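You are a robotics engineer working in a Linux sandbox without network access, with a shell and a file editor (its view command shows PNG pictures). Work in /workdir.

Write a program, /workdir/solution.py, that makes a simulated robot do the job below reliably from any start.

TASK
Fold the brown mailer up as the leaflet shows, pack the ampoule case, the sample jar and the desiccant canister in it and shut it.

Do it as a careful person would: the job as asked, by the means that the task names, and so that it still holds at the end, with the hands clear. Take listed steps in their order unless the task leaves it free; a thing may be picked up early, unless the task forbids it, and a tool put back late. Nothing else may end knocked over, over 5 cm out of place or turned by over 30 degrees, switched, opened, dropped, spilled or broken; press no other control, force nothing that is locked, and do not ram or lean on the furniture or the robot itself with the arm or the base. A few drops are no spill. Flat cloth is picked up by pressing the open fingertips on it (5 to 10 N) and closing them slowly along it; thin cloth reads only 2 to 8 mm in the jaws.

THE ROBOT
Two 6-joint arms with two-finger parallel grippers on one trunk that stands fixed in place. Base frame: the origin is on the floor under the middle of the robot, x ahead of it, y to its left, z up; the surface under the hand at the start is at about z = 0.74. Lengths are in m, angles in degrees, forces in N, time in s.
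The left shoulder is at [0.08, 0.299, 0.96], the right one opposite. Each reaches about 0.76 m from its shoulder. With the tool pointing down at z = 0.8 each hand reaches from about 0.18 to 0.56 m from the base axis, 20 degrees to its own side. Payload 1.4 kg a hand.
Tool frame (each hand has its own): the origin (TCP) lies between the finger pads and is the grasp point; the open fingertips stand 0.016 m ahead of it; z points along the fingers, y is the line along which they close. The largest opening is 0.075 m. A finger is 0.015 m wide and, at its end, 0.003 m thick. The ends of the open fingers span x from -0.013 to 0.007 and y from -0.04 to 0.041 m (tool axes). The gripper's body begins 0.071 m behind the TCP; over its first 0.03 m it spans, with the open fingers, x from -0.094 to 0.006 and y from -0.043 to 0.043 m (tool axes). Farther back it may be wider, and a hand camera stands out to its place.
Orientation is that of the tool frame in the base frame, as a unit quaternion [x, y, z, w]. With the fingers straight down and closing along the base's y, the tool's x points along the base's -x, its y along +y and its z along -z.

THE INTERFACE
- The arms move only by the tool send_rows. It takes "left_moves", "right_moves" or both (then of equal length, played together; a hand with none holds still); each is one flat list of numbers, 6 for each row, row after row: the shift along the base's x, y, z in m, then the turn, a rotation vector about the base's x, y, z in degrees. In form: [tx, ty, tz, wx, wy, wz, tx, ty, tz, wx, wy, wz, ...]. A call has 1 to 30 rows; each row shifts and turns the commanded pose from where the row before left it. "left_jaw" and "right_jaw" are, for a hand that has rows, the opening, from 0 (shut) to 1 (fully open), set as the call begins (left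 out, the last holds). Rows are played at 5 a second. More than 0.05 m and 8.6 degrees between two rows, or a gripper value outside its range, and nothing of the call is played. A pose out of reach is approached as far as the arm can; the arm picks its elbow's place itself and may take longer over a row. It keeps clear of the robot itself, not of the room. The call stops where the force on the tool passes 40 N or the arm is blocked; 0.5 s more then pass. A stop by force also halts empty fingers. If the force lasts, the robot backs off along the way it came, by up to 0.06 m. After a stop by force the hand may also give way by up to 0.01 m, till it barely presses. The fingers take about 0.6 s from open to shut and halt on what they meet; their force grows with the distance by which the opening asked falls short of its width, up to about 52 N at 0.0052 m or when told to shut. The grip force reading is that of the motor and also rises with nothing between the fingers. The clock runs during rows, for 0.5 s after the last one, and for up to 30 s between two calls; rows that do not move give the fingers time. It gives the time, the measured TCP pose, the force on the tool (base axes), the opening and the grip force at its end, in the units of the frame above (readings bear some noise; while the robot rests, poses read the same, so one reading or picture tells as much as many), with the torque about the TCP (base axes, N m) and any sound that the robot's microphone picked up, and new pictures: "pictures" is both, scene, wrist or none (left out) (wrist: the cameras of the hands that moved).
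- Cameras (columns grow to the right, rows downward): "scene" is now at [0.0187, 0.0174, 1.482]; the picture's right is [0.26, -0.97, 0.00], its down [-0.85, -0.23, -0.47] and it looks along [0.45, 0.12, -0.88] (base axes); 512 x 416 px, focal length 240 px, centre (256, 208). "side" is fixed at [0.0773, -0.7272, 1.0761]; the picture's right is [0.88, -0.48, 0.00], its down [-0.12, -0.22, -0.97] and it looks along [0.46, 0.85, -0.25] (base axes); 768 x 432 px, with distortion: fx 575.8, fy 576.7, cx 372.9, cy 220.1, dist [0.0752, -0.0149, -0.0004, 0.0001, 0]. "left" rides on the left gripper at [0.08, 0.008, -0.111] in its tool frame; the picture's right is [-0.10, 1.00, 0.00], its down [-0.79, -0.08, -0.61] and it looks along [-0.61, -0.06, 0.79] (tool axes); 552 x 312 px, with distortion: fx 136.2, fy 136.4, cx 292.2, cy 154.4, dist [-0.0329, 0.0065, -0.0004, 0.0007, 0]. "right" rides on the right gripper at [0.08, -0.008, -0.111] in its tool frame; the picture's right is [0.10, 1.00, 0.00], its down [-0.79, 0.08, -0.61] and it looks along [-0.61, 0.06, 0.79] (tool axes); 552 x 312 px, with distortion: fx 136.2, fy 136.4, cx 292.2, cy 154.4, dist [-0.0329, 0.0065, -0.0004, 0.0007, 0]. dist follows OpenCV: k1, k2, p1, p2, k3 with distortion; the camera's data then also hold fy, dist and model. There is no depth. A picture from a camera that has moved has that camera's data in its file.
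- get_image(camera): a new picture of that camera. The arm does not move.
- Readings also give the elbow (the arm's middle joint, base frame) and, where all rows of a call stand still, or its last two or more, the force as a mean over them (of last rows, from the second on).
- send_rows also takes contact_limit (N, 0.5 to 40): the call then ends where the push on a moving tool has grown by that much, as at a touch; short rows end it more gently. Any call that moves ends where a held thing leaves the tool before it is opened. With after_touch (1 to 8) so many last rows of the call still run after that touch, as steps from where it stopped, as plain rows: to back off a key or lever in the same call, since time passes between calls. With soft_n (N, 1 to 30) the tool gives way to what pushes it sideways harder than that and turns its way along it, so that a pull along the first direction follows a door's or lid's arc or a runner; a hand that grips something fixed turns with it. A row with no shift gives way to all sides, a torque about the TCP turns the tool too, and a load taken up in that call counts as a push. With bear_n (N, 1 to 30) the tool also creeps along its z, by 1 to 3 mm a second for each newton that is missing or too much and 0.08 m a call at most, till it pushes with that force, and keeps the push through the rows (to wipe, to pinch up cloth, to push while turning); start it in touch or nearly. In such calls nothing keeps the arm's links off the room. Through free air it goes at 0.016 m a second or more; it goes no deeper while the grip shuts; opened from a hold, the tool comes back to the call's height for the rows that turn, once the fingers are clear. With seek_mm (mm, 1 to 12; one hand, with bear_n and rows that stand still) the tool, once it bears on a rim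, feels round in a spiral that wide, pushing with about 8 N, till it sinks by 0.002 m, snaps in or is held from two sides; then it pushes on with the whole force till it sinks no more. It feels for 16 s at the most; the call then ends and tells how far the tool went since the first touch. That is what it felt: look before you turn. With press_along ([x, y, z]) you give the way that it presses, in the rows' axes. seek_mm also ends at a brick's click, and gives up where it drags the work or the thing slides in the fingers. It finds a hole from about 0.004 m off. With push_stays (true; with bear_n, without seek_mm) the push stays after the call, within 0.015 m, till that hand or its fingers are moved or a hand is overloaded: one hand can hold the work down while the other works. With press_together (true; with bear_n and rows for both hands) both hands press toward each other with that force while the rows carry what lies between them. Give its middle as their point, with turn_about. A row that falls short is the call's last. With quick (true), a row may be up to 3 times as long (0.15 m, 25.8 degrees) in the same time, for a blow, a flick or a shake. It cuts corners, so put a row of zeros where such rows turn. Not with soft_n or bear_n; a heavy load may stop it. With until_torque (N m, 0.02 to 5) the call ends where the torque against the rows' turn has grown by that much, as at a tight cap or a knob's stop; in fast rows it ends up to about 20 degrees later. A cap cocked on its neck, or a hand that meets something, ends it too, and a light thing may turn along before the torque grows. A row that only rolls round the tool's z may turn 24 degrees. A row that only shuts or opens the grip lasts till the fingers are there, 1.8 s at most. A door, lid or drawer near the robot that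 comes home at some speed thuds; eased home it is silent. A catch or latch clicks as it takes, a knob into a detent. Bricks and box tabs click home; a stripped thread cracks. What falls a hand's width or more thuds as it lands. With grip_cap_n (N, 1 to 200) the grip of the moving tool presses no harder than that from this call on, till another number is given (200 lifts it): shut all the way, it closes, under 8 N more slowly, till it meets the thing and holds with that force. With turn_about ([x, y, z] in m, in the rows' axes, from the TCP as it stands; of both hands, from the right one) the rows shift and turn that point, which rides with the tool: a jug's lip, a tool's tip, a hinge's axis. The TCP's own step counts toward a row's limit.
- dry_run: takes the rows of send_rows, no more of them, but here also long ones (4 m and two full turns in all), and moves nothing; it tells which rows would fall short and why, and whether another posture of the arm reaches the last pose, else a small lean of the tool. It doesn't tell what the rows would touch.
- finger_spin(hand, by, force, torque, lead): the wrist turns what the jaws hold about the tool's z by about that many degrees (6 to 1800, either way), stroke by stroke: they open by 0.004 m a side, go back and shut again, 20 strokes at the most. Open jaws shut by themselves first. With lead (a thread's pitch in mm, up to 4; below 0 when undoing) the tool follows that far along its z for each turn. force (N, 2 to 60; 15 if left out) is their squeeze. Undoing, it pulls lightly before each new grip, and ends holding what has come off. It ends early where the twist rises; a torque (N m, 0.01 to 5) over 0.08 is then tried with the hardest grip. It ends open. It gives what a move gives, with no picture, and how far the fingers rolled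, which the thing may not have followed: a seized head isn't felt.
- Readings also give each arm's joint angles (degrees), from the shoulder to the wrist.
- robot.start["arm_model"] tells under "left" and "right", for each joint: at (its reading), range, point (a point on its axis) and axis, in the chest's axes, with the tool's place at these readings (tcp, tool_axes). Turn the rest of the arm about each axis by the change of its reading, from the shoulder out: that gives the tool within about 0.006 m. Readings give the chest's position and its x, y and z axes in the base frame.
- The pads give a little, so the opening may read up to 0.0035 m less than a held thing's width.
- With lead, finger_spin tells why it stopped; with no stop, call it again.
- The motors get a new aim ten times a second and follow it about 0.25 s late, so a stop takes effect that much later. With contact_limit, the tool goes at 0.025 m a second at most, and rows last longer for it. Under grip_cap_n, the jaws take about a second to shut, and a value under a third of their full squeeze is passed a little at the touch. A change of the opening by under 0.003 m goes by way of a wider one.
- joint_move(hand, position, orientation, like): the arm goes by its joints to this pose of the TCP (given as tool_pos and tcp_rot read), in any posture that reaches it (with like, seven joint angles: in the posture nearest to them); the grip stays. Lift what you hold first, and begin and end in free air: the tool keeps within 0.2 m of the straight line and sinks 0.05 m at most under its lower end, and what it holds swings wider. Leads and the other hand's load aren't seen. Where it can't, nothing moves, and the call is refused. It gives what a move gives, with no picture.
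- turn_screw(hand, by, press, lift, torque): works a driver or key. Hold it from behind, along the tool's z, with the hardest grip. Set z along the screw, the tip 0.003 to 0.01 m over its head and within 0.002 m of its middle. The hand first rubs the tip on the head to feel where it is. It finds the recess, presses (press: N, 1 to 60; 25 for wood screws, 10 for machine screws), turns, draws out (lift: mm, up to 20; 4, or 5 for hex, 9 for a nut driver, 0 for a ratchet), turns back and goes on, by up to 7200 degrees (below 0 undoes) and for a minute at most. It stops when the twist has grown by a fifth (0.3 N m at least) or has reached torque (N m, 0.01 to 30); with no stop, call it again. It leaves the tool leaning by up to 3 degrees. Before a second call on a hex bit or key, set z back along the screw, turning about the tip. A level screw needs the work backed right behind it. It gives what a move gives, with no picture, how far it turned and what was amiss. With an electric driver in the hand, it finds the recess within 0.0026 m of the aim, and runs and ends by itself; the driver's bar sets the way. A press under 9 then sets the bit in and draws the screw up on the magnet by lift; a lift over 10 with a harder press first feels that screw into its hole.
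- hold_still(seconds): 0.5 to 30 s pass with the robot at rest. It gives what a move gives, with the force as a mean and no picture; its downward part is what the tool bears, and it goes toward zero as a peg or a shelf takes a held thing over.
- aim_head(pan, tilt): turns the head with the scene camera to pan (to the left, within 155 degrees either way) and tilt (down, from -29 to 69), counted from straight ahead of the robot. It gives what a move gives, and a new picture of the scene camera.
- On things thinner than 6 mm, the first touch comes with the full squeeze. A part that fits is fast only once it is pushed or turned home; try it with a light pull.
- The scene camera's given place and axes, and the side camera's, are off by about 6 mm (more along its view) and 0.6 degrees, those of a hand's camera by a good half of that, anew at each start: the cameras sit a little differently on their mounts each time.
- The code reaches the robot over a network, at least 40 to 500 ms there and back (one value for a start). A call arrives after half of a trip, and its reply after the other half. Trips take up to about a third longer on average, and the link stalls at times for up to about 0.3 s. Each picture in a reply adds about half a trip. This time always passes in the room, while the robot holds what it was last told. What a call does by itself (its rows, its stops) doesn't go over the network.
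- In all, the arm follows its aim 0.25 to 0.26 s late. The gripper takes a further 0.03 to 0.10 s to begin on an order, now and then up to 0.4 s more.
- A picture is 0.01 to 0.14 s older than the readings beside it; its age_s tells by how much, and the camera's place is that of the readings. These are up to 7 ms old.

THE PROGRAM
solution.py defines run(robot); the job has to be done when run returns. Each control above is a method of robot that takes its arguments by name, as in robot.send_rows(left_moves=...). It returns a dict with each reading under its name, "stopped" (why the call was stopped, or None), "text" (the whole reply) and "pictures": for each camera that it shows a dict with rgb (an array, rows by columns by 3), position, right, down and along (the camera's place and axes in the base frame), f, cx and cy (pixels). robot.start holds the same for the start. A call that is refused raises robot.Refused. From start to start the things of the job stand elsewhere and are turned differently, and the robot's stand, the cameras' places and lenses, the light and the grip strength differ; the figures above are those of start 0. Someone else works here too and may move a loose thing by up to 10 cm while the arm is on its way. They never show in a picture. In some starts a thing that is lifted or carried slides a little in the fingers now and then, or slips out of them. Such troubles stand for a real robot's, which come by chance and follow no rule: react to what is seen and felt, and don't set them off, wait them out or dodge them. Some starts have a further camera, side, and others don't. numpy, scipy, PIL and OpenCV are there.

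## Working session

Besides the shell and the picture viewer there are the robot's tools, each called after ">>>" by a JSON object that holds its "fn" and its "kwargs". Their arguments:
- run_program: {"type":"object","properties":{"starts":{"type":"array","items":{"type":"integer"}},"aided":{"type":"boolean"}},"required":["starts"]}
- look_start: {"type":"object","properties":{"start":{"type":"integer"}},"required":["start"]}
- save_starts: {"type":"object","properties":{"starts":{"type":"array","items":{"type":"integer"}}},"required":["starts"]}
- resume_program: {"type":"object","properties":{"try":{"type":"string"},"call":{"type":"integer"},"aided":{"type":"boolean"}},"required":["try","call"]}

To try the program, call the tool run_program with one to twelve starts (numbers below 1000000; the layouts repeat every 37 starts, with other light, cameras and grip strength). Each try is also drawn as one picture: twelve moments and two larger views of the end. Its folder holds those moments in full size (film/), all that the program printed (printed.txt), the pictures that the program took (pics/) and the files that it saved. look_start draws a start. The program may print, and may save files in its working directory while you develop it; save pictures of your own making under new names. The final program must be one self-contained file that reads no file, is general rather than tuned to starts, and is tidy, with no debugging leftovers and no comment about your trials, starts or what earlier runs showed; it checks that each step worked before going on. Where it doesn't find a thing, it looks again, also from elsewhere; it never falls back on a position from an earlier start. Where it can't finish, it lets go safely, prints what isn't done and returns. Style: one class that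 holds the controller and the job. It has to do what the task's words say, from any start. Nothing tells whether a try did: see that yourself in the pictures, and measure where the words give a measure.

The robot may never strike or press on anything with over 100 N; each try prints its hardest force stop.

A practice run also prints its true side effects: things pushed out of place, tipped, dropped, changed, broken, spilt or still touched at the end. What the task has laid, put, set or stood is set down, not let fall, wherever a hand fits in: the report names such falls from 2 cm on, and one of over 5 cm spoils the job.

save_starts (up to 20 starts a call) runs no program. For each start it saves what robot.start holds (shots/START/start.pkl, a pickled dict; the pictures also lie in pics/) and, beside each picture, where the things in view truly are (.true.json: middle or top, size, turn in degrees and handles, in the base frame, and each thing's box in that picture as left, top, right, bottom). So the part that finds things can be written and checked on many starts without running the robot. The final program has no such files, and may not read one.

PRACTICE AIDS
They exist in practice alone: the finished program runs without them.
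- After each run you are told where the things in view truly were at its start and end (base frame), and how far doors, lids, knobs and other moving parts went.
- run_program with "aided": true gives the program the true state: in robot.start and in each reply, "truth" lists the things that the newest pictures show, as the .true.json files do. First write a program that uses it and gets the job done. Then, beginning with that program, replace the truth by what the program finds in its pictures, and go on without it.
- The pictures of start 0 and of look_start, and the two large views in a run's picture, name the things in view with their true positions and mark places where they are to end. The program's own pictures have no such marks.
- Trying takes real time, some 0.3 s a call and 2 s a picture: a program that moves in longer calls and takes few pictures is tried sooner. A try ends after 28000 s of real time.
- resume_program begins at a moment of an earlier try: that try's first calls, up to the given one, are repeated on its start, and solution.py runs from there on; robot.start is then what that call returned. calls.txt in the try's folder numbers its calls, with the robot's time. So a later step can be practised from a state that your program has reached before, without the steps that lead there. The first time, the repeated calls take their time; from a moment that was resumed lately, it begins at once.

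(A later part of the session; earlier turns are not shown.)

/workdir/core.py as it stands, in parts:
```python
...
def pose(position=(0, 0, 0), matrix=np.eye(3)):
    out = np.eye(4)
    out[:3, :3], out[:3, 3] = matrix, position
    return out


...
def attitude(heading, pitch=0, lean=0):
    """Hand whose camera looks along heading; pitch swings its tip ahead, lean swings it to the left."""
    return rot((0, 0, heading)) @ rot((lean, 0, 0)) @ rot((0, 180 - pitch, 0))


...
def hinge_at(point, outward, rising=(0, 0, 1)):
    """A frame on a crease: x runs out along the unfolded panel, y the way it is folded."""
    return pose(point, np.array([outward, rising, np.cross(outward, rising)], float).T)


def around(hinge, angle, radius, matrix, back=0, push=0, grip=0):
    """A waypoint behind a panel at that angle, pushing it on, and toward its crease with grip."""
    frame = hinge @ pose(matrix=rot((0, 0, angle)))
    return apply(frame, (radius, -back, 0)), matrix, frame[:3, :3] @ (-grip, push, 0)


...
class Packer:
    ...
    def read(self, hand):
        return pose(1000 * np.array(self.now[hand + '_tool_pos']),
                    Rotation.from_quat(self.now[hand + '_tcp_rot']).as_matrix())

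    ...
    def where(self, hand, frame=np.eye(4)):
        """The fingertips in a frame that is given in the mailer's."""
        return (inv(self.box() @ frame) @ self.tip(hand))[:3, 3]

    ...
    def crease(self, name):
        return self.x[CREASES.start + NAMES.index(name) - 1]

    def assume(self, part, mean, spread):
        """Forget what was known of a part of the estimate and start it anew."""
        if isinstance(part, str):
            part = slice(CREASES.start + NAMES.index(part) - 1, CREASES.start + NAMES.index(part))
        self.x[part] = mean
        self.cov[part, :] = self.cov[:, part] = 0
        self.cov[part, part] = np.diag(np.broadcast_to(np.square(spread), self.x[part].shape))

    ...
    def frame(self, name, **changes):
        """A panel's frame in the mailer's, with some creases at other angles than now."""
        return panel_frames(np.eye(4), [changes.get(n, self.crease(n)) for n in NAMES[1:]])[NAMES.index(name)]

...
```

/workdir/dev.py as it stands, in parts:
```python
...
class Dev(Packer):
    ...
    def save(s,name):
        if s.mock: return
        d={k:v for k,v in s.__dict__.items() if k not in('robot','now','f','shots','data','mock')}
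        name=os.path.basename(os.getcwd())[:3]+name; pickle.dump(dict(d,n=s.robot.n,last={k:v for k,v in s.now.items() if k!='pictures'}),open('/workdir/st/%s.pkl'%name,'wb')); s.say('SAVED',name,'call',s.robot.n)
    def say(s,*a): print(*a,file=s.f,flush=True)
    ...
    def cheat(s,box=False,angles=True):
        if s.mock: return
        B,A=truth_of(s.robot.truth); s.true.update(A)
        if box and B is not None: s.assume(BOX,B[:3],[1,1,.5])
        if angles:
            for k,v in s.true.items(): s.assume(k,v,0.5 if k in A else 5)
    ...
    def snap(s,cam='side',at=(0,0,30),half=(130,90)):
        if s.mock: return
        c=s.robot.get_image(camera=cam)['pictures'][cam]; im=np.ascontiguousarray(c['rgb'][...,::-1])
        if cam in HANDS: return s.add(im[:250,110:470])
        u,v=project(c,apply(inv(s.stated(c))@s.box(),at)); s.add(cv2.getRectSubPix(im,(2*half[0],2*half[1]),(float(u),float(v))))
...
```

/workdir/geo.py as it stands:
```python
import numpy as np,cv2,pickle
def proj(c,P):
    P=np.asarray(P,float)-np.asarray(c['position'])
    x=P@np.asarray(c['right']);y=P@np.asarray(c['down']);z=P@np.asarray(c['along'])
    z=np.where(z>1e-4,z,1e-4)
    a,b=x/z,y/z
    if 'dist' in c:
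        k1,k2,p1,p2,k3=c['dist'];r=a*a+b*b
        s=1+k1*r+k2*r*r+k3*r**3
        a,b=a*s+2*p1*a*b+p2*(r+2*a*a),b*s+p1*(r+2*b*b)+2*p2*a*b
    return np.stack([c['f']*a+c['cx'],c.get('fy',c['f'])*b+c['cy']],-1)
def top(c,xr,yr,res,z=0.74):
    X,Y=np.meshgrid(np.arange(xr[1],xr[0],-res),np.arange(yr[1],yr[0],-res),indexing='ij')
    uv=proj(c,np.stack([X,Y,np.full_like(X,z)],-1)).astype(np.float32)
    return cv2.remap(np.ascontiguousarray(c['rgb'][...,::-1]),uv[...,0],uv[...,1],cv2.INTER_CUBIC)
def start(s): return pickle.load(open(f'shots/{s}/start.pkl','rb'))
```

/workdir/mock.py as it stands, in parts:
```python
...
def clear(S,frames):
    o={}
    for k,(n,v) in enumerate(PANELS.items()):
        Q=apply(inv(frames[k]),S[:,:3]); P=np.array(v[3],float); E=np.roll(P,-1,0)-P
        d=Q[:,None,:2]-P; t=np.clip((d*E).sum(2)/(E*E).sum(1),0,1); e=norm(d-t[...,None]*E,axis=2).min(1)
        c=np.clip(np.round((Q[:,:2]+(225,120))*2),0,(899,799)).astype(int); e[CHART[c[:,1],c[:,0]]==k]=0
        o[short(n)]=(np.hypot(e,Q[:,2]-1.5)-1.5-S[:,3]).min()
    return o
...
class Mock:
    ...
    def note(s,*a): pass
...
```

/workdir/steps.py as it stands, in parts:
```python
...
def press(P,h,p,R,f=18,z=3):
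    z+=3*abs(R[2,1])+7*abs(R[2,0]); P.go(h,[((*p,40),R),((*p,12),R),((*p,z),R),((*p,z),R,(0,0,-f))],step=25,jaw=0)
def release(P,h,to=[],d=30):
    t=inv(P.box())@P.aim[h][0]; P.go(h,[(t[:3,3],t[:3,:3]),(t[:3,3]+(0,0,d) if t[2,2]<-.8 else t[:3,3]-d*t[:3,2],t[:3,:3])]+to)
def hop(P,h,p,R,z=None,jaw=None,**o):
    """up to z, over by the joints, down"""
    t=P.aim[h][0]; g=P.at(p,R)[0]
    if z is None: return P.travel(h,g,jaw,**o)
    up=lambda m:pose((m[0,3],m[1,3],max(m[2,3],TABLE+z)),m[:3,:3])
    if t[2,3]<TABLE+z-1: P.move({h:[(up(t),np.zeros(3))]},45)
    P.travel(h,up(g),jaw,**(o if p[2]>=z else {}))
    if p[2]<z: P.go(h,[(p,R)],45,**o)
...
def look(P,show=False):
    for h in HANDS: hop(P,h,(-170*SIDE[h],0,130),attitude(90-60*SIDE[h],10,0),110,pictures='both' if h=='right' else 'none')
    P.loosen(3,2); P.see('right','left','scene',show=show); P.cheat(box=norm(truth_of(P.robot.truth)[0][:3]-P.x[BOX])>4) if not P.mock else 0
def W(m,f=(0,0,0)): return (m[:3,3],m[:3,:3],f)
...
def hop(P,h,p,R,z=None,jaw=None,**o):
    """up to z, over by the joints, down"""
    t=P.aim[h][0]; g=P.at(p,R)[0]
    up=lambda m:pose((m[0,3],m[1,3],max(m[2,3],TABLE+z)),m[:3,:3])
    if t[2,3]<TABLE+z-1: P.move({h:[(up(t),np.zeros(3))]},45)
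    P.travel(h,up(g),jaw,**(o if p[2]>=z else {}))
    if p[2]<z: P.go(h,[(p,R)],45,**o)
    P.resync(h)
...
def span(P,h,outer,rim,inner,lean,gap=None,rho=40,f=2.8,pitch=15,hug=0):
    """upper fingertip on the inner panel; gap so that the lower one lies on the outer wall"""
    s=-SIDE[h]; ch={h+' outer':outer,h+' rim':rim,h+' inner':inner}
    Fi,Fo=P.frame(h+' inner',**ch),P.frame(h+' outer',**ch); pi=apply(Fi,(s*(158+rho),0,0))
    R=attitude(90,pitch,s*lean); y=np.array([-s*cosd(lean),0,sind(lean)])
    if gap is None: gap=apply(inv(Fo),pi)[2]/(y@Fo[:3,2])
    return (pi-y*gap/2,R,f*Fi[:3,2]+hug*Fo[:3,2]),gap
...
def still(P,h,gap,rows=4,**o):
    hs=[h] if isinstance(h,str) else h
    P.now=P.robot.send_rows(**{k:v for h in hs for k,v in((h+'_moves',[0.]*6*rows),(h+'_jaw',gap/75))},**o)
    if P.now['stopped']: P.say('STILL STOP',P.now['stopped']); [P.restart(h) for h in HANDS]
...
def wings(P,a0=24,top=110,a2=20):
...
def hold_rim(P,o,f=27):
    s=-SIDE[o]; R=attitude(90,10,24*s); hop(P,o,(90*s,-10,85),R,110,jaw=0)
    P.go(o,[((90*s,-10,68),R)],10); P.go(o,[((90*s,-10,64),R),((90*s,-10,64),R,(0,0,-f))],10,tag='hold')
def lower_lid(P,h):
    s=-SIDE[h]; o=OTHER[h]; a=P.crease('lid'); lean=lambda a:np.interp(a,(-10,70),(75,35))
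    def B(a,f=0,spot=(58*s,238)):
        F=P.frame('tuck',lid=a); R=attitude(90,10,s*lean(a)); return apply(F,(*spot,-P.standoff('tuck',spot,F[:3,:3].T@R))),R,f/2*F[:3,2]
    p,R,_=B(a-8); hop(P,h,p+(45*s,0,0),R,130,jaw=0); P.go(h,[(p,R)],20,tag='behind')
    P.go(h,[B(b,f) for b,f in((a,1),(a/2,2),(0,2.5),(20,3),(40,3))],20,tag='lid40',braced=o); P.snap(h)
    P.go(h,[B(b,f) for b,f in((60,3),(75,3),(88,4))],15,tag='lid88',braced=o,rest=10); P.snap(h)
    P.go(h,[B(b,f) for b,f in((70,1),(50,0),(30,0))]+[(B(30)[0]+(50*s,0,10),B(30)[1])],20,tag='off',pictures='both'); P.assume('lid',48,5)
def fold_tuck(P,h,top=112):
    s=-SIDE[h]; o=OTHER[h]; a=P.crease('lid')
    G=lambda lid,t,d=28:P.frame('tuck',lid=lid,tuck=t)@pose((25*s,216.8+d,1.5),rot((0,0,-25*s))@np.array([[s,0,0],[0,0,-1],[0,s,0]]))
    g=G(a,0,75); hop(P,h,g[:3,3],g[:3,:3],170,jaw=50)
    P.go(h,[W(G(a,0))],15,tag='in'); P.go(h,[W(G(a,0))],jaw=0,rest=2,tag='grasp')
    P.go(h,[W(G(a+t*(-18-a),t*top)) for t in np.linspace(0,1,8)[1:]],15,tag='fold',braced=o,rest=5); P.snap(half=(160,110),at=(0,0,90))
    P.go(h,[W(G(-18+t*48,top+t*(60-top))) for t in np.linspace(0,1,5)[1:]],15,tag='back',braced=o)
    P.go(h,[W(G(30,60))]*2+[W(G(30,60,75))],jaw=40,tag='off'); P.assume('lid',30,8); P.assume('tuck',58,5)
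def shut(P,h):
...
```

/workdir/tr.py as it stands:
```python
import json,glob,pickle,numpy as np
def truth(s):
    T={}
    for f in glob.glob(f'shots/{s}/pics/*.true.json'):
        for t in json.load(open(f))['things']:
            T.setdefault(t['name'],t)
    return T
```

```bash
cd /workdir
cat >> steps.py <<'E'
def roll4(P,h,o):
    s=-SIDE[h]; a0=P.crease(h+' outer'); H=hinge_at((93.3*s,0,1.5),(s,0,0)); L=attitude(90,15,35*s)
    p=around(H,a0-12,114,L,4); hop(P,h,p[0]+(22*s,0,25),L,85,jaw=0)
    P.go(h,[(p[0]+(22*s,0,0),L),p]+[around(H,a,r,L,4,1.3) for a,r in((a0,110),(45,107),(65,106),(80,106),(90,106))],step=25,tag='up',braced=o)
    for gap in(28,56): P.go(h,[span(P,h,90,10,5,38,gap+3,f=2,rho=42)[0]],jaw=gap,step=15,braced=o)
    S=lambda *a,**k:span(P,h,*a,rho=44,**k)[0]
    P.go(h,[S(90,a,12,42,57) for a in(20,35,50)]+[S(90,66,12,34,56,hug=1),S(90,82,12,24,56,hug=2)],step=15,tag='flat',braced=o)
    for inner,lean in((28,15),(48,8)):
        w,g=span(P,h,90,96,inner,lean,hug=2,f=3,rho=47); P.go(h,[w],jaw=g,step=10,tag='roll%d'%inner,braced=o)
def clicks(P): return (P.now.get('heard') or '').count('click')
def lock(P,h,o,G=12,D=24,X=4,z=12):
    s=-SIDE[h]; R=attitude(90,12); w=lambda g,z,f=(0,0,0):((s*(94.8-g/2),0,z),R,f); n=0
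    P.go(h,[w(36,z+3,(-2*s,0,-2)),w(30,z,(0,0,-2))],jaw=36,step=8,tag='deep',braced=o)
    for k in range(3):
        still(P,h,0,8,grip_cap_n=G); P.note('squeeze',P.gap(h),P.where(h),P.now[o+'_force']); n+=clicks(P)
        if n>=2: break
        P.go(h,[w(10,z),w(10,4,(X*s,0,-D/2)),w(10,4,(X*s,0,-D))],step=8,tag='drag',rest=3); n+=clicks(P)
        P.go(h,[w(10,P.where(h)[2])],step=8,tag='ease')
        if n>=2: break
        still(P,h,14,3); P.go(h,[w(14,z+3)],step=8,tag='again'); G+=4; D+=3
    still(P,h,30,3,grip_cap_n=200); P.note('open',n)
    return n
E
cat > exp.py <<'E'
from steps import *
STATE='/workdir/st/051c1.pkl'
def main(P):
    P.card=False
    for h in ('left','right'):
        s=-SIDE[h]; o=OTHER[h]
        R=attitude(90,22,-15*s); hop(P,o,(-42*s,0,70),R,100,jaw=0,pictures='wrist'); P.cheat(box=True); press(P,o,(-42*s,0),R,15)
        roll4(P,h,o); P.save('r'+h[0]); n=lock(P,h,o); release(P,h,d=70); release(P,o,d=80)
        if n<2: P.snap(); return
    look(P); P.note('sides'); P.save('d1'); P.cheat(box=True)
    wings(P); look(P); P.note('wings'); P.save('e1'); P.peek='wrist'
    hold_rim(P,'left'); lower_lid(P,'right'); P.cheat(box=True); P.save('e2'); fold_tuck(P,'right'); P.cheat(box=True); P.save('e3'); shut(P,'right'); release(P,'left',d=60); look(P); P.note('done'); P.snap(half=(160,110))
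E
python mock.py 36 | tail -5; cat mock.py
```

```text
time 44
import sys,pickle,numpy as np,kin,core
from dev import *
from geo import start
from tr import truth
def clear(S,frames):
    o={}
    for k,(n,v) in enumerate(PANELS.items()):
        Q=apply(inv(frames[k]),S[:,:3]); P=np.array(v[3],float); E=np.roll(P,-1,0)-P
        d=Q[:,None,:2]-P; t=np.clip((d*E).sum(2)/(E*E).sum(1),0,1); e=norm(d-t[...,None]*E,axis=2).min(1)
        c=np.clip(np.round((Q[:,:2]+(225,120))*2),0,(899,799)).astype(int); e[CHART[c[:,1],c[:,0]]==k]=0
        o[short(n)]=(np.hypot(e,Q[:,2]-1.5)-1.5-S[:,3]).min()
    return o
def body(h,tip,gap):
    M=tip@inv(TIP); M=M.copy(); M[:3,3]/=1e3; S,q,m=kin.body(h,M,gap/1e3); return S,q,m
class Rob:
    mock=True
    def __init__(s,st): s.start=st
    def __getattr__(s,n): return lambda **k:s.start
class Mock:
    t=0; card=False
    def move(s,paths,step=35,jaws=None,rest=0,tag=None,**o):
        s.g=getattr(s,'g',None) or {h:Packer.gap(s,h) for h in HANDS}; s.g.update(jaws or {}); w={}
        R={h:s.route(h,p,step) for h,p in paths.items()}; n=max(map(len,R.values())); s.t+=0.2*(n+rest)+0.8
        def lo(k,v): w[k]=min(w.get(k,1e9),v)
        for i in range(n):
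            for h in R: s.aim[h]=R[h][min(i,len(R[h])-1)]
            B={h:body(h,s.aim[h][0],s.g[h]) for h in HANDS}; lo('arms',kin.dist(B['left'][0],B['right'][0])*1e3)
            s.cm=getattr(s,'cm',{h:s.sent[h] for h in HANDS})
            for h in R:
                s.cm[h]=s.command(h,*s.aim[h])
                if o.get('braced'): b=o['braced']; s.cm[b]=s.command(b,s.aim[b][0],s.aim[b][1]-s.aim[h][1]*(.5,.5,0))
            lo('cmd',kin.dist(*[body(h,s.cm[h]@TIP,s.g[h])[0] for h in HANDS])*1e3)
            for h in R:
                S,q,m=B[h]; qc,mc=inverse(h,s.cm[h]); lo(h[0]+'reach',min(m*1e3,mc)); lo(h[0]+'lim',np.minimum(qc-LOWEST,HIGHEST-qc).min()+12); lo(h[0]+'plate',kin.plate(S)*1e3)
                S=S*1e3; far=norm(S[:,:3]-s.aim[h][0][:3,3],axis=1)>75; lo(h[0]+'table',(S[far,2]-S[far,3]-740).min()+10)
                if s.card:
                    for k,v in clear(S,panel_frames(s.box(),s.x[CREASES])).items():
                        if v<4: lo(h[0]+':'+k,v)
        t=' '.join('%s=%.0f'%kv for kv in w.items() if kv[1]<(45 if kv[0]=='arms' else 20))
        if t: print(tag or [(h[0],s.where(h).round()) for h in R],t)
    def note(s,*a): pass
    def effort(s,h): return s.aim[h][1]@s.box()[:3,:3]
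    def tip(s,h): return s.aim[h][0] if h in s.aim else Packer.tip(s,h)
if __name__=='__main__':
    import exp
    if exp.STATE: st=pickle.load(open(exp.STATE,'rb'))['last']; st['pictures']=start(0)['pictures']
    else: st=start(int(sys.argv[1])); st['truth']=list(truth(int(sys.argv[1])).values())
    class MD(Mock,getattr(exp,'Exp',Dev)): pass
    P=MD(Rob(st),exp.STATE); exp.main(P); print('time',round(P.t))
```

>>> {"fn": "resume_program", "kwargs": {"try": "051_start36", "call": 146, "aided": true}}

```text
start 36: the program ran to its end; ended at 355 s after 16 calls; force stops 1, the hardest at 40 N; side effects: sample box is still touched; sample box left side is still touched; sample box left inner is still touched; picture: runs/055_start36/film.png
truly, at the start (base frame, m): brown mailer middle [0.416, 0.098, 0.741], turned -179.0 degrees; ampoule case middle [0.468, -0.249, 0.749], turned -117.0 degrees; brown mailer inside top [0.416, 0.094, 0.743], turned -179.0 degrees; sample jar middle [0.409, 0.336, 0.752], turned 157.0 degrees; desiccant canister middle [0.53, 0.244, 0.748], turned 15.0 degrees; brown mailer right lid wing middle [0.314, -0.068, 0.741], turned to 0.0 degrees (shut 90.0, open 0.0); brown mailer lid middle [0.417, -0.067, 0.741], turned to -0.0 degrees (shut 90.0, open 0.0); brown mailer tuck flap middle [0.418, -0.144, 0.741], turned to -0.0 degrees (shut 90.0, open 0.0); brown mailer right back ear middle [0.303, 0.015, 0.741], turned to 0.0 degrees (shut 90.0, open 0.0); brown mailer back wall middle [0.416, 0.015, 0.741], turned to -0.0 degrees (shut 90.0, open 0.0); brown mailer right front ear middle [0.301, 0.178, 0.741], turned to -0.0 degrees (shut 90.0, open 0.0); brown mailer right outer wall middle [0.293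, 0.097, 0.741], turned to -0.0 degrees (shut 90.0, open 0.0); brown mailer right wall top middle [0.261, 0.096, 0.741], turned to -0.0 degrees (shut 90.0, open 0.0); brown mailer right inner wall middle [0.229, 0.096, 0.741], turned to -0.0 degrees (shut 90.0, open 0.0); brown mailer left lid wing middle [0.52, -0.066, 0.741], turned to 0.0 degrees (shut 90.0, open 0.0); brown mailer front wall middle [0.415, 0.18, 0.741], turned to 0.0 degrees (shut 90.0, open 0.0)
truly, at the end (base frame, m): brown mailer middle [0.41, 0.079, 0.741], turned -98.0 degrees; ampoule case middle [0.468, -0.244, 0.749], turned -116.0 degrees; brown mailer inside top [0.414, 0.078, 0.743], turned -98.0 degrees; sample jar middle [0.406, 0.341, 0.752], turned 157.0 degrees; desiccant canister middle [0.419, 0.311, 0.748], turned -123.0 degrees; brown mailer left inner wall middle [0.421, 0.158, 0.773], turned to 77.7 degrees (shut 90.0, open 0.0); brown mailer left outer wall middle [0.423, 0.172, 0.771], turned to 88.9 degrees (shut 90.0, open 0.0); brown mailer left front ear middle [0.392, 0.172, 0.769], turned to 89.4 degrees (shut 90.0, open 0.0); brown mailer left back ear middle [0.452, 0.164, 0.769], turned to 89.4 degrees (shut 90.0, open 0.0); brown mailer left wall top middle [0.422, 0.169, 0.8], turned to 87.0 degrees (shut 90.0, open 0.0); brown mailer right front ear middle [0.367, -0.007, 0.769], turned to 87.3 degrees (shut 90.0, open 0.0); brown mailer right back ear middle [0.427, -0.017, 0.769], turned to 84.7 degrees (shut 90.0, open 0.0); brown mailer front wall middle [0.356, 0.086, 0.77], turned to 90.2 degrees (shut 90.0, open 0.0); brown mailer back wall middle [0.463, 0.071, 0.771], turned to 89.7 degrees (shut 90.0, open 0.0); brown mailer right outer wall middle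 [0.393, -0.04, 0.754], turned to 25.3 degrees (shut 90.0, open 0.0); brown mailer right wall top middle [0.389, -0.069, 0.768], turned to 0.1 degrees (shut 90.0, open 0.0)
truly, parts that move: brown mailer right lid wing turns from 90 (shut) to 0 (open) degrees: 0 at the start, 0 to 0 on the way, -0 at the end; brown mailer lid turns from 90 (shut) to 0 (open) degrees: -0 at the start, -46.2 to -0 on the way, -46.2 at the end; brown mailer tuck flap turns from 90 (shut) to 0 (open) degrees: -0 at the start, -0 to -0 on the way, -0 at the end; brown mailer right back ear turns from 90 (shut) to 0 (open) degrees: 0 at the start, 0 to 84.7 on the way, 84.7 at the end; brown mailer back wall turns from 90 (shut) to 0 (open) degrees: -0 at the start, -0 to 89.7 on the way, 89.7 at the end; brown mailer right front ear turns from 90 (shut) to 0 (open) degrees: -0 at the start, -0 to 87.3 on the way, 87.3 at the end; brown mailer right outer wall turns from 90 (shut) to 0 (open) degrees: -0 at the start, -0 to 25.4 on the way, 25.3 at the end; brown mailer right wall top turns from 90 (shut) to 0 (open) degrees: -0 at the start, -0 to 0.1 on the way, 0.1 at the end
```

```bash
cd /workdir; cut -c1-200 v/last.txt | head -90
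```

```text
resync right -3,-6,-1
152 up L -94,2,106 e 3,2,-2 F 0,0,1 back=90 Lfe=89 Linn=5 Lout=85 Lrim=6 Rout=25 M=410,79,-98/0 
155 flat L -67,-1,45 e 1,-1,-2 F 1,0,-2 g55.9 Lbe=91 Lfe=90 Linn=11 Lout=90 Lrim=86 M=411,79,-98/0 
156 roll28 L -69,3,30 e 2,3,2 F 0,0,-3 g49.4 Lbe=90 Linn=24 Lrim=99 
157 roll48 L -73,2,24 e 3,2,5 F -1,1,-4 g37.7 Linn=41 
SAVED 055rl call 157
158 deep L -77,1,13 e 2,1,1 F 0,0,-3 g35.9 Linn=53 
159 squeeze 26.9 [-79.7   0.9  11.8] [-0.3, 0.4, 19.5] Linn=62 Lout=89 Lrim=98
161 drag L -81,0,3 e 9,0,-1 F 0,0,0 g23.7 Lbe=89 Lfe=89 Linn=78 Lrim=87 M=410,79,-98/0 stopped in row 11 (left hand): the force on the tool passed its limit at 40 N (the readings are from after the st
SETBACK stopped in row 11 (left hand): the force on the tool passed its limit at 40 N (t
```

```bash
cd /workdir; cat >> steps.py <<'E'
def lock(P,h,o,G=9,D=16,X=5,z=10,C=26):
    s=-SIDE[h]; R=attitude(90,12); w=lambda g,z,f=(0,0,0):((s*(94.8-g/2),0,z),R,f); n=0
    P.go(h,[w(36,z+3,(-2*s,0,-2)),w(26,z,(0,0,-2))],jaw=36,step=8,tag='deep',braced=o)
    for k in range(3):
        still(P,h,0,8,grip_cap_n=C); P.note('squeeze',P.gap(h),P.where(h),P.now[o+'_force']); n+=clicks(P)
        if n>=2: break
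        P.go(h,[w(10,z),w(10,z),w(10,4,(X*s,0,-D/2)),w(10,4,(X*s,0,-D))],step=8,tag='drag',rest=3,grip_cap_n=G); n+=clicks(P); P.say(P.now[h+'_force'],P.now[h+'_finger_force'])
        P.go(h,[w(10,P.where(h)[2])],step=8,tag='ease')
        if n>=2: break
        still(P,h,14,3); P.go(h,[w(14,z+3)],step=8,tag='again'); G+=3; D+=2
    still(P,h,30,3,grip_cap_n=200); P.note('open',n)
    return n
E
cat > exp.py <<'E'
from steps import *
STATE='/workdir/st/055rl.pkl'
def main(P):
    P.card=False
    for h in ('left','right'):
        s=-SIDE[h]; o=OTHER[h]
        if h=='right':
            R=attitude(90,22,-15*s); hop(P,o,(-42*s,0,70),R,100,jaw=0,pictures='wrist'); P.cheat(box=True); press(P,o,(-42*s,0),R,15)
            roll4(P,h,o); P.save('r'+h[0])
        n=lock(P,h,o); release(P,h,d=70); release(P,o,d=80)
        if n<2: P.snap(); return
    look(P); P.note('sides'); P.save('d1'); P.cheat(box=True)
    wings(P); look(P); P.note('wings'); P.save('e1'); P.peek='wrist'
    hold_rim(P,'left'); lower_lid(P,'right'); P.cheat(box=True); P.save('e2'); fold_tuck(P,'right'); P.cheat(box=True); P.save('e3'); shut(P,'right'); release(P,'left',d=60); look(P); P.note('done'); P.snap(half=(160,110))
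E
python mock.py 36 | tail -5
```

```text
time 22
```

>>> {"fn": "resume_program", "kwargs": {"try": "055_start36", "call": 157, "aided": true}}

```text
start 36: the program ran to its end; ended at 482 s after 72 calls; force stops 0; side effects: sample box flap is still touched; sample box left roll is still touched; picture: runs/056_start36/film.png
truly, at the start (base frame, m): brown mailer middle [0.416, 0.098, 0.741], turned -179.0 degrees; ampoule case middle [0.468, -0.249, 0.749], turned -117.0 degrees; brown mailer inside top [0.416, 0.094, 0.743], turned -179.0 degrees; sample jar middle [0.409, 0.336, 0.752], turned 157.0 degrees; desiccant canister middle [0.53, 0.244, 0.748], turned 15.0 degrees; brown mailer right lid wing middle [0.314, -0.068, 0.741], turned to 0.0 degrees (shut 90.0, open 0.0); brown mailer lid middle [0.417, -0.067, 0.741], turned to -0.0 degrees (shut 90.0, open 0.0); brown mailer tuck flap middle [0.418, -0.144, 0.741], turned to -0.0 degrees (shut 90.0, open 0.0); brown mailer right back ear middle [0.303, 0.015, 0.741], turned to 0.0 degrees (shut 90.0, open 0.0); brown mailer back wall middle [0.416, 0.015, 0.741], turned to -0.0 degrees (shut 90.0, open 0.0); brown mailer right front ear middle [0.301, 0.178, 0.741], turned to -0.0 degrees (shut 90.0, open 0.0); brown mailer right outer wall middle [0.293, 0.097, 0.741], turned to -0.0 degrees (shut 90.0, open 0.0); brown mailer right wall top middle [0.261, 0.096, 0.741], turned to -0.0 degrees (shut 90.0, open 0.0); brown mailer right inner wall middle [0.229, 0.096, 0.741], turned to -0.0 degrees (shut 90.0, open 0.0); brown mailer left lid wing middle [0.52, -0.066, 0.741], turned to 0.0 degrees (shut 90.0, open 0.0); brown mailer front wall middle [0.415, 0.18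, 0.741], turned to 0.0 degrees (shut 90.0, open 0.0)
truly, at the end (base frame, m): brown mailer middle [0.407, 0.071, 0.742], turned -94.0 degrees; ampoule case middle [0.468, -0.244, 0.749], turned -116.0 degrees; brown mailer inside top [0.411, 0.07, 0.744], turned -94.0 degrees; sample jar middle [0.406, 0.341, 0.752], turned 157.0 degrees; desiccant canister middle [0.419, 0.311, 0.748], turned -123.0 degrees; brown mailer left wall top middle [0.413, 0.16, 0.8], turned to 83.1 degrees (shut 90.0, open 0.0); brown mailer tuck flap middle [0.459, 0.069, 0.903], turned to 100.1 degrees (shut 90.0, open 0.0); brown mailer left outer wall middle [0.413, 0.164, 0.771], turned to 90.5 degrees (shut 90.0, open 0.0); brown mailer left inner wall middle [0.413, 0.157, 0.772], turned to 96.1 degrees (shut 90.0, open 0.0); brown mailer left front ear middle [0.383, 0.162, 0.769], turned to 90.7 degrees (shut 90.0, open 0.0); brown mailer left back ear middle [0.447, 0.158, 0.772], turned to 91.0 degrees (shut 90.0, open 0.0); brown mailer lid middle [0.476, 0.067, 0.852], turned to -2.6 degrees (shut 90.0, open 0.0); brown mailer right lid wing middle [0.451, -0.01, 0.856], turned to 99.9 degrees (shut 90.0, open 0.0); brown mailer left lid wing middle [0.461, 0.147, 0.855], turned to 99.4 degrees (shut 90.0, open 0.0); brown mailer front wall middle [0.354, 0.074, 0.771], turned to 90.1 degrees (shut 90.0, open 0.0); brown mailer right wall top middle [0.402, -0.019, 0.801], turned to 83.7 degrees (shut 90.0, open 0.0)
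truly, parts that move: brown mailer right lid wing turns from 90 (shut) to 0 (open) degrees: 0 at the start, 0 to 172 on the way, 99.9 at the end; brown mailer lid turns from 90 (shut) to 0 (open) degrees: -0 at the start, -47.9 to 51.7 on the way, -2.6 at the end; brown mailer tuck flap turns from 90 (shut) to 0 (open) degrees: -0 at the start, -1.1 to 100.1 on the way, 100.1 at the end; brown mailer right back ear turns from 90 (shut) to 0 (open) degrees: 0 at the start, 0 to 91.7 on the way, 89.5 at the end; brown mailer back wall turns from 90 (shut) to 0 (open) degrees: -0 at the start, -0 to 90.2 on the way, 90.2 at the end; brown mailer right front ear turns from 90 (shut) to 0 (open) degrees: -0 at the start, -0 to 91 on the way, 89.5 at the end; brown mailer right outer wall turns from 90 (shut) to 0 (open) degrees: -0 at the start, -0 to 90.4 on the way, 89.5 at the end; brown mailer right wall top turns from 90 (shut) to 0 (open) degrees: -0 at the start, -0 to 99.1 on the way, 83.7 at the end
```

```bash
cd /workdir; cut -c1-200 v/last.txt | head -90
```

```text
158 deep L -77,2,11 e 4,2,1 F -1,0,-3 g36.0 Linn=54 
159 squeeze 8.6 [-87.3   1.4   9.9] [-2.3, -1.4, 20.2] Linn=109 Lrim=71
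160 drag L -88,3,6 e 2,3,2 F -5,0,-16 g9.3 Linn=97 Lrim=83  heard: click, click
[-0.5, -5.8, 20.2] 11.6
161 ease L -86,2,4 e 3,2,-2 F -1,-1,2 g9.3  
162 open 2 Linn=96
171 up R 96,3,108 e -1,3,0 F -1,0,0 Rinn=5 Rout=86 Rrim=6 
174 flat R 69,3,45 e 1,3,-3 F -1,-1,-1 g56.3 back=89 Rbe=92 Rfe=91 Rinn=11 Rout=90 Rrim=87 
175 roll28 R 70,3,27 e 0,3,-1 F 0,0,-2 g49.4 Rfe=90 Rinn=26 Rrim=99 
176 roll48 R 77,3,20 e 0,3,1 F 0,0,-2 g36.8 Rinn=45 
SAVED 056rr call 176
177 deep R 79,6,12 e -3,6,2 F 0,-1,-3 g36.2 Rinn=53 
178 squeeze 8.9 [90.   3.5 11.3] [-2.9, 1.8, 20.2] Rbe=90 Rinn=110 Rrim=70
179 drag R 91,4,3 e 1,4,-1 F 5,-1,-15 g9.5 Rinn=97 Rrim=84  heard: click, click
[0.9, 6.0, 21.0] 10.1
180 ease R 89,4,5 e -1,4,2 F 0,0,-1 g9.5  
181 open 2 Rinn=96
  see right 357 166 413,77,-98
  see left 325 148 414,78,-98
  see scene 387 315 413,78,-98
188 sides M=412,79,-98/0
SAVED 056d1 call 188
193 in L -104,108,98 e 2,4,-3 F -1,0,0 g44.3  ?front 
193 in R 104,106,103 e -2,2,2 F 1,0,0 g44.3  ?front 
195 grasp L -99,97,110 e 3,2,0 F -1,0,-2 g2.5 Lwin=21 lid=-47 Rwin=26 M=413,74,-96/1 ?front 
195 grasp R 103,103,113 e 1,8,3 F 0,-1,-1 g2.1  ?front 
196 fold L -93,92,116 e 3,2,0 F 0,1,-1 g2.5 Lwin=50 lid=-46 Rwin=109 M=410,75,-98/2 ?front 
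196 fold R 76,94,122 e 1,7,4 F 0,-1,-1 g2.1  ?front 
198 fold2 L -71,92,121 e 4,5,2 F 0,0,1 g2.5 Lwin=110 lid=-42 Rwin=51 M=412,76,-97/5 ?front 
198 fold2 R 96,101,121 e 0,11,6 F 1,-3,1 g2.1  ?front 
199 back L -95,92,117 e -1,3,0 F 0,1,-1 g2.5 back=87 Lwin=55 lid=-45 Rwin=57 M=412,77,-97/3 ?front 
199 back R 92,98,119 e -2,9,3 F 2,-3,3 g2.1  ?front 
200 off L -120,70,142 e -1,6,0 F 0,0,0 g30.2 back=89 M=412,78,-97/0 ?front 
200 off R 116,68,142 e -3,4,0 F 2,-2,2 g29.8  ?front 
201 out L -143,102,106 e 0,3,0 F 0,2,-1 g47.0  ?front 
201 out R 141,101,110 e -2,2,5 F 0,0,0 g46.9  ?front 
202 push L -75,104,104 e -3,8,-4 F 1,-1,-1 g46.8 Lwin=110 lid=-46 Rwin=142 M=407,69,-97/1 ?front 
202 push R 73,100,109 e 2,4,0 F -2,0,0 g46.9  ?front 
204 148 L -69,105,104 e -11,8,-4 F 3,0,0 g29.1 Lwin=121 lid=-48 Rwin=151 M=407,67,-95/5 ?front 
204 148 R 67,109,106 e 8,12,-1 F -3,-1,0 g29.2  ?front 
206 pinch 10.1 14.1 Lwin=172 lid=-42 Rwin=172 M=408,71,-94/6 ?front
208 open L -73,102,110 e -1,5,2 F 0,0,0 g47.2 Lwin=117 lid=-45 Rwin=125 M=408,71,-94/8 ?front 
208 open R 71,100,108 e -1,4,0 F -1,0,0 g47.0  ?front 
209 off L -136,99,114 e 1,6,1 F 0,1,-1 g47.2 Lwin=100 Rwin=100 M=407,71,-94/0 
209 off R 134,94,111 e -2,1,-1 F 1,0,0 g47.0  
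  see right 319 157 408,72,-94
  see left 322 140 409,72,-94
  see scene 420 326 408,72,-94
212 wings 
SAVED 056e1 call 212
216 hold L -87,-15,61 e 3,-5,-3 F -1,0,-28  
219 behind R 57,164,119 e -1,-2,-2 F 1,-1,0  
220 lid40 R 60,-20,156 e 2,-1,-6 F 2,-2,0 back=90 Lwin=99 lid=40 tuck=0 
222 lid88 R 60,-71,64 e 2,0,-6 F 3,-2,2 tuck=1 
224 off R 108,-3,181 e 0,-2,-2 F 1,-1,0 lid=51 
SAVED 056e2 call 224
226 in R 24,-50,143 e -1,-1,-1 F 0,0,0 g49.7  
227 grasp R 24,-50,143 e -1,-1,-1 F 0,0,0 g2.2 lid=52 tuck=-1 
228 fold R 24,48,166 e -1,-10,8 F 0,0,0 g2.2 back=84 Lbe=91 Lfe=91 lid=-3 tuck=100 out of reach right hand out of reach, approached as far as the arm can: row 13 (row 13: joint 4 at its end (1 is at t
SETBACK out of reach
```

```bash
cd /workdir
tail -3 v/last.txt | cut -c1-400; ls runs | tail -3; ls st | tail -8
```

```text
227 grasp R 24,-50,143 e -1,-1,-1 F 0,0,0 g2.2 lid=52 tuck=-1 
228 fold R 24,48,166 e -1,-10,8 F 0,0,0 g2.2 back=84 Lbe=91 Lfe=91 lid=-3 tuck=100 out of reach right hand out of reach, approached as far as the arm can: row 13 (row 13: joint 4 at its end (1 is at the shoulder); short by 0.008 m and 3.0 degrees)
SETBACK out of reach
054_start36
055_start36
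056_start36
056rr.pkl
a0.pkl
a1.pkl
a2.pkl
a3.pkl
b0.pkl
b1.pkl
b2.pkl
```

View /workdir/v/last.png

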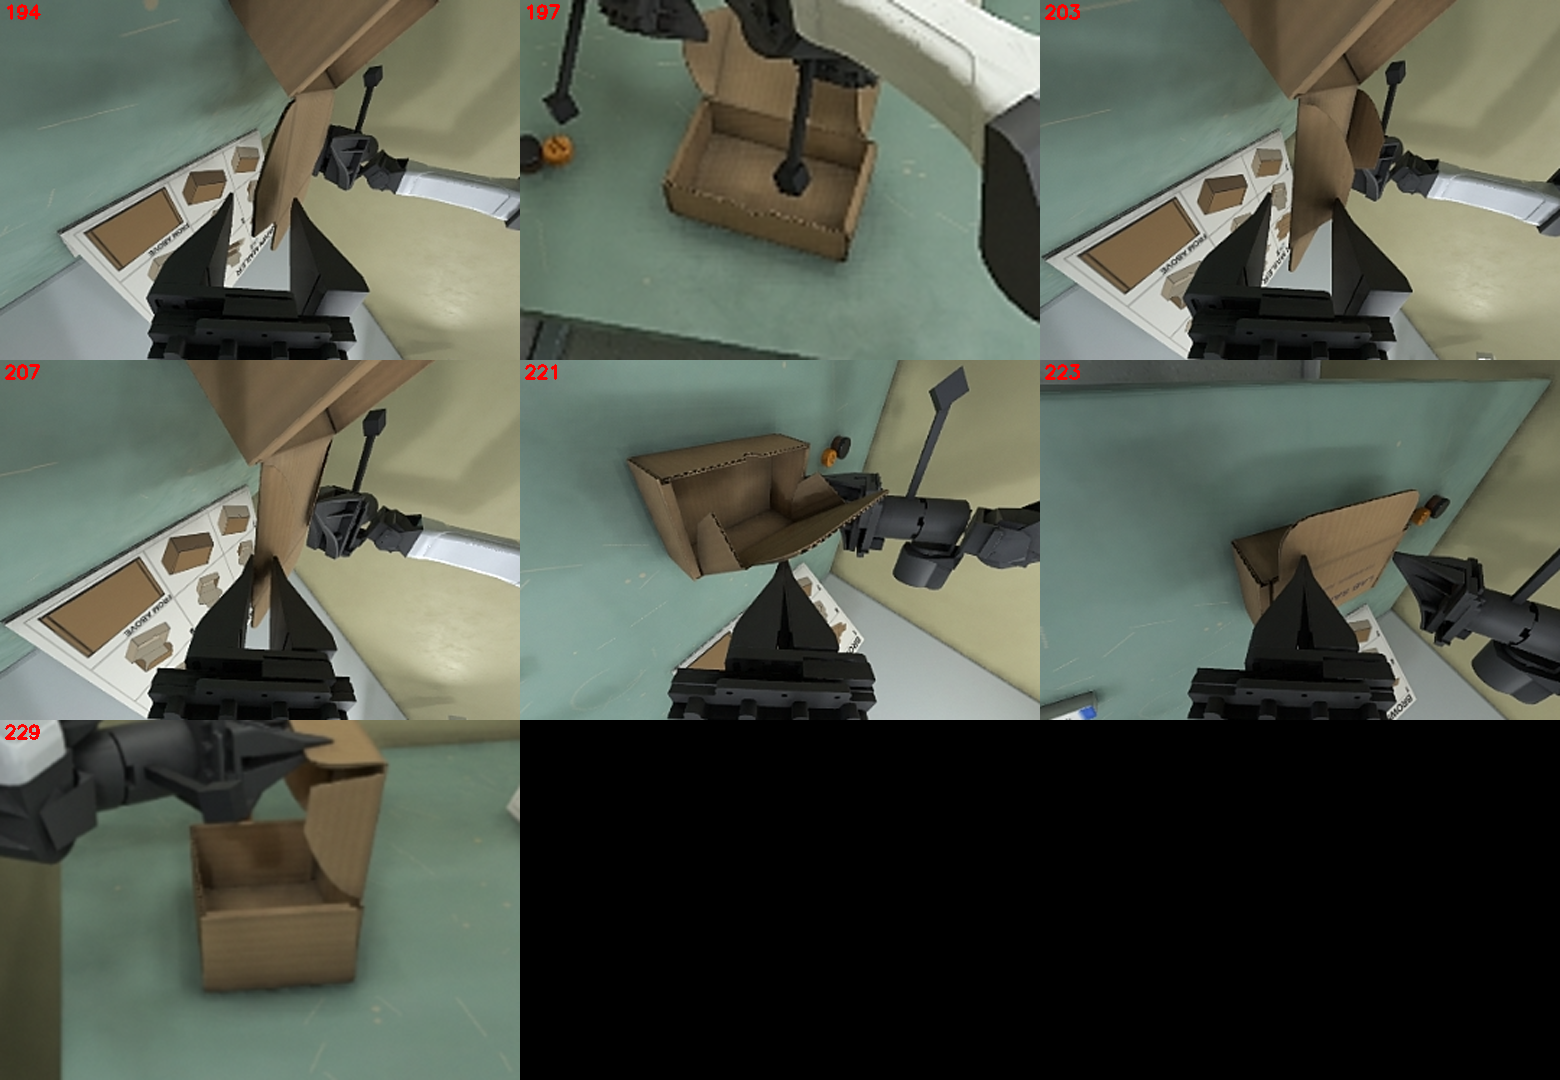

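```bash
cd /workdir; cat >> steps.py <<'E'
def fold_tuck(P,h,top=104,end=-20,yaw=38):
    s=-SIDE[h]; o=OTHER[h]; a=P.crease('lid')
    G=lambda lid,t,d=28:P.frame('tuck',lid=lid,tuck=t)@pose((28*s,216.8+d,1.5),rot((0,0,-yaw*s))@np.array([[s,0,0],[0,0,-1],[0,s,0]]))
    g=G(a,0,75); hop(P,h,g[:3,3],g[:3,:3],170,jaw=50)
    P.go(h,[W(G(a,0))],15,tag='in'); still(P,h,0,3)
    P.go(h,[W(G(a+t*(end-a),t*top)) for t in np.linspace(0,1,8)[1:]],15,tag='fold',braced=o,rest=5); P.snap(half=(160,110),at=(0,0,90))
    P.go(h,[W(G(end+t*(30-end),top+t*(56-top))) for t in np.linspace(0,1,5)[1:]],15,tag='back',braced=o)
    still(P,h,40,2); P.go(h,[W(G(30,56,75))],tag='off'); P.assume('lid',30,8); P.assume('tuck',56,5)
E
cat > exp.py <<'E'
from steps import *
STATE='/workdir/st/056e2.pkl'
def main(P):
    P.card=False; P.peek='wrist'
    fold_tuck(P,'right'); P.cheat(box=True); P.save('e3'); shut(P,'right'); release(P,'left',d=60); look(P); P.note('done'); P.snap(half=(160,110))
    P.now=P.robot.hold_still(seconds=20); P.robot.get_image(camera='scene'); P.note('later'); P.snap('scene',half=(60,42))
E
python mock.py 36 | tail -8
```

```text
fold rlim=19
back rlim=8
off rlim=7
[('r', array([ 28., -74., 190.]))] rlim=17
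time 46
```

>>> {"fn": "resume_program", "kwargs": {"try": "056_start36", "call": 224, "aided": true}}

```text
start 36: the program ran to its end; ended at 482 s after 7 calls; force stops 0; side effects: sample box lid is still touched; picture: runs/057_start36/film.png
truly, at the start (base frame, m): brown mailer middle [0.416, 0.098, 0.741], turned -179.0 degrees; ampoule case middle [0.468, -0.249, 0.749], turned -117.0 degrees; brown mailer inside top [0.416, 0.094, 0.743], turned -179.0 degrees; sample jar middle [0.409, 0.336, 0.752], turned 157.0 degrees; desiccant canister middle [0.53, 0.244, 0.748], turned 15.0 degrees; brown mailer right lid wing middle [0.314, -0.068, 0.741], turned to 0.0 degrees (shut 90.0, open 0.0); brown mailer lid middle [0.417, -0.067, 0.741], turned to -0.0 degrees (shut 90.0, open 0.0); brown mailer tuck flap middle [0.418, -0.144, 0.741], turned to -0.0 degrees (shut 90.0, open 0.0); brown mailer right back ear middle [0.303, 0.015, 0.741], turned to 0.0 degrees (shut 90.0, open 0.0); brown mailer back wall middle [0.416, 0.015, 0.741], turned to -0.0 degrees (shut 90.0, open 0.0); brown mailer right front ear middle [0.301, 0.178, 0.741], turned to -0.0 degrees (shut 90.0, open 0.0); brown mailer right outer wall middle [0.293, 0.097, 0.741], turned to -0.0 degrees (shut 90.0, open 0.0); brown mailer right wall top middle [0.261, 0.096, 0.741], turned to -0.0 degrees (shut 90.0, open 0.0); brown mailer right inner wall middle [0.229, 0.096, 0.741], turned to -0.0 degrees (shut 90.0, open 0.0); brown mailer left lid wing middle [0.52, -0.066, 0.741], turned to 0.0 degrees (shut 90.0, open 0.0); brown mailer front wall middle [0.415, 0.18, 0.741], turned to 0.0 degrees (shut 90.0, open 0.0)
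truly, at the end (base frame, m): brown mailer middle [0.436, 0.139, 0.789], turned -90.0 degrees; ampoule case middle [0.468, -0.244, 0.749], turned -116.0 degrees; brown mailer inside top [0.44, 0.139, 0.786], turned -90.0 degrees; sample jar middle [0.406, 0.341, 0.752], turned 157.0 degrees; desiccant canister middle [0.419, 0.311, 0.748], turned -123.0 degrees; brown mailer left wall top middle [0.488, 0.229, 0.816], turned to 83.0 degrees (shut 90.0, open 0.0); brown mailer left lid wing middle [0.565, 0.242, 0.758], turned to -1.5 degrees (shut 90.0, open 0.0); brown mailer left outer wall middle [0.462, 0.232, 0.802], turned to 89.6 degrees (shut 90.0, open 0.0); brown mailer right front ear middle [0.447, 0.048, 0.828], turned to 87.6 degrees (shut 90.0, open 0.0); brown mailer lid middle [0.565, 0.139, 0.759], turned to -36.4 degrees (shut 90.0, open 0.0); brown mailer right outer wall middle [0.456, 0.027, 0.799], turned to 50.4 degrees (shut 90.0, open 0.0); brown mailer front wall middle [0.437, 0.139, 0.85], turned to 90.1 degrees (shut 90.0, open 0.0); brown mailer right wall top middle [0.479, 0.009, 0.811], turned to 53.0 degrees (shut 90.0, open 0.0); brown mailer right inner wall middle [0.506, 0.017, 0.825], turned to 1.4 degrees (shut 90.0, open 0.0); brown mailer tuck flap middle [0.641, 0.139, 0.746], turned to -0.3 degrees (shut 90.0, open 0.0); brown mailer right lid wing middle [0.565, 0.035, 0.759], turned to -0.0 degrees (shut 90.0, open 0.0)
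truly, parts that move: brown mailer right lid wing turns from 90 (shut) to 0 (open) degrees: 0 at the start, 0 to 0 on the way, -0 at the end; brown mailer lid turns from 90 (shut) to 0 (open) degrees: -0 at the start, -50.3 to -0 on the way, -36.4 at the end; brown mailer tuck flap turns from 90 (shut) to 0 (open) degrees: -0 at the start, -1 to -0 on the way, -0.3 at the end; brown mailer right back ear turns from 90 (shut) to 0 (open) degrees: 0 at the start, 0 to 105.4 on the way, 98.5 at the end; brown mailer back wall turns from 90 (shut) to 0 (open) degrees: -0 at the start, -0 to 89.7 on the way, 89.6 at the end; brown mailer right front ear turns from 90 (shut) to 0 (open) degrees: -0 at the start, -0 to 103.9 on the way, 87.6 at the end; brown mailer right outer wall turns from 90 (shut) to 0 (open) degrees: -0 at the start, -0 to 90.9 on the way, 50.4 at the end; brown mailer right wall top turns from 90 (shut) to 0 (open) degrees: -0 at the start, -0 to 95.6 on the way, 53 at the end
```

```bash
cd /workdir; cut -c1-260 v/last.txt | head -90
```

```text
RESYNC left 124,45,-28
RESYNC right 51,67,109
226 in R 27,-50,142 e -1,-1,-1 F 0,0,0 g49.5 Lwin=-2 lid=-37 Rfe=88 Rout=50 tuck=0 M=436,138,-90/62 
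228 fold R 27,60,163 e -1,-1,2 F 1,0,0 lid=-36 Rinn=1 Rrim=53 M=436,139,-90/62 
230 back R 27,-6,162 e -1,20,10 F 0,0,0 Rwin=0 ?back out of reach right hand out of reach, approached as far as the arm can: row 7 (row 7: joint 4 at its end (1 is at the shoulder); short by 0.012 m and 1.0 degrees)
SETBACK out of reach
```

View /workdir/v/last.png

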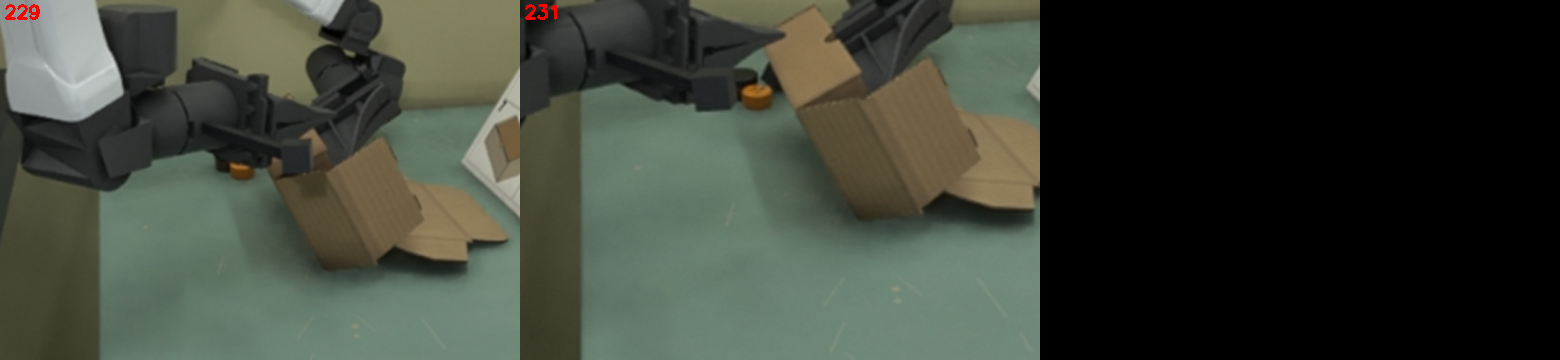

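```bash
cd /workdir
python - <<'E'
s=open('steps.py').read()
s=s.replace("P.go(h,[W(G(end+t*(30-end),top+t*(56-top))) for t in np.linspace(0,1,5)[1:]],15,tag='back',braced=o)\n    still(P,h,40,2); P.go(h,[W(G(30,56,75))],tag='off'); P.assume('lid',30,8)","P.go(h,[W(G(end+t*(10-end),top+t*(56-top))) for t in np.linspace(0,1,5)[1:]],15,tag='back',braced=o)\n    still(P,h,50,2); P.go(h,[W(G(14,54,75))],tag='off',pictures='both'); P.assume('lid',20,8)")
open('steps.py','w').write(s)
E
cat > exp.py <<'E'
from steps import *
STATE='/workdir/st/055rl.pkl'
def main(P):
    P.card=False
    for h in ('left','right'):
        s=-SIDE[h]; o=OTHER[h]
        if h=='right':
            R=attitude(90,22,-15*s); hop(P,o,(-42*s,0,70),R,100,jaw=0,pictures='wrist'); P.cheat(box=True); press(P,o,(-42*s,0),R,15)
            roll4(P,h,o)
        n=lock(P,h,o); release(P,h,d=70); release(P,o,d=80)
        if n<2 and not P.mock: P.snap(); return
    look(P); P.note('sides'); P.cheat(box=True); P.shots.clear()
    wings(P); look(P); P.note('wings'); P.peek='wrist'; P.shots.clear(); P.strict=False
    hold_rim(P,'left'); lower_lid(P,'right'); P.cheat(box=True); P.shots.clear(); fold_tuck(P,'right'); P.cheat(box=True); shut(P,'right'); release(P,'left',d=60); look(P); P.note('done'); P.snap(half=(160,110))
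    P.now=P.robot.hold_still(seconds=20); P.snap('scene',half=(60,42)); P.note('later')
E
python mock.py 36 | tail -8
```

```text
[('r', array([ 15.,  14., 195.]))] rreach=9
88 rreach=13
time 181
```

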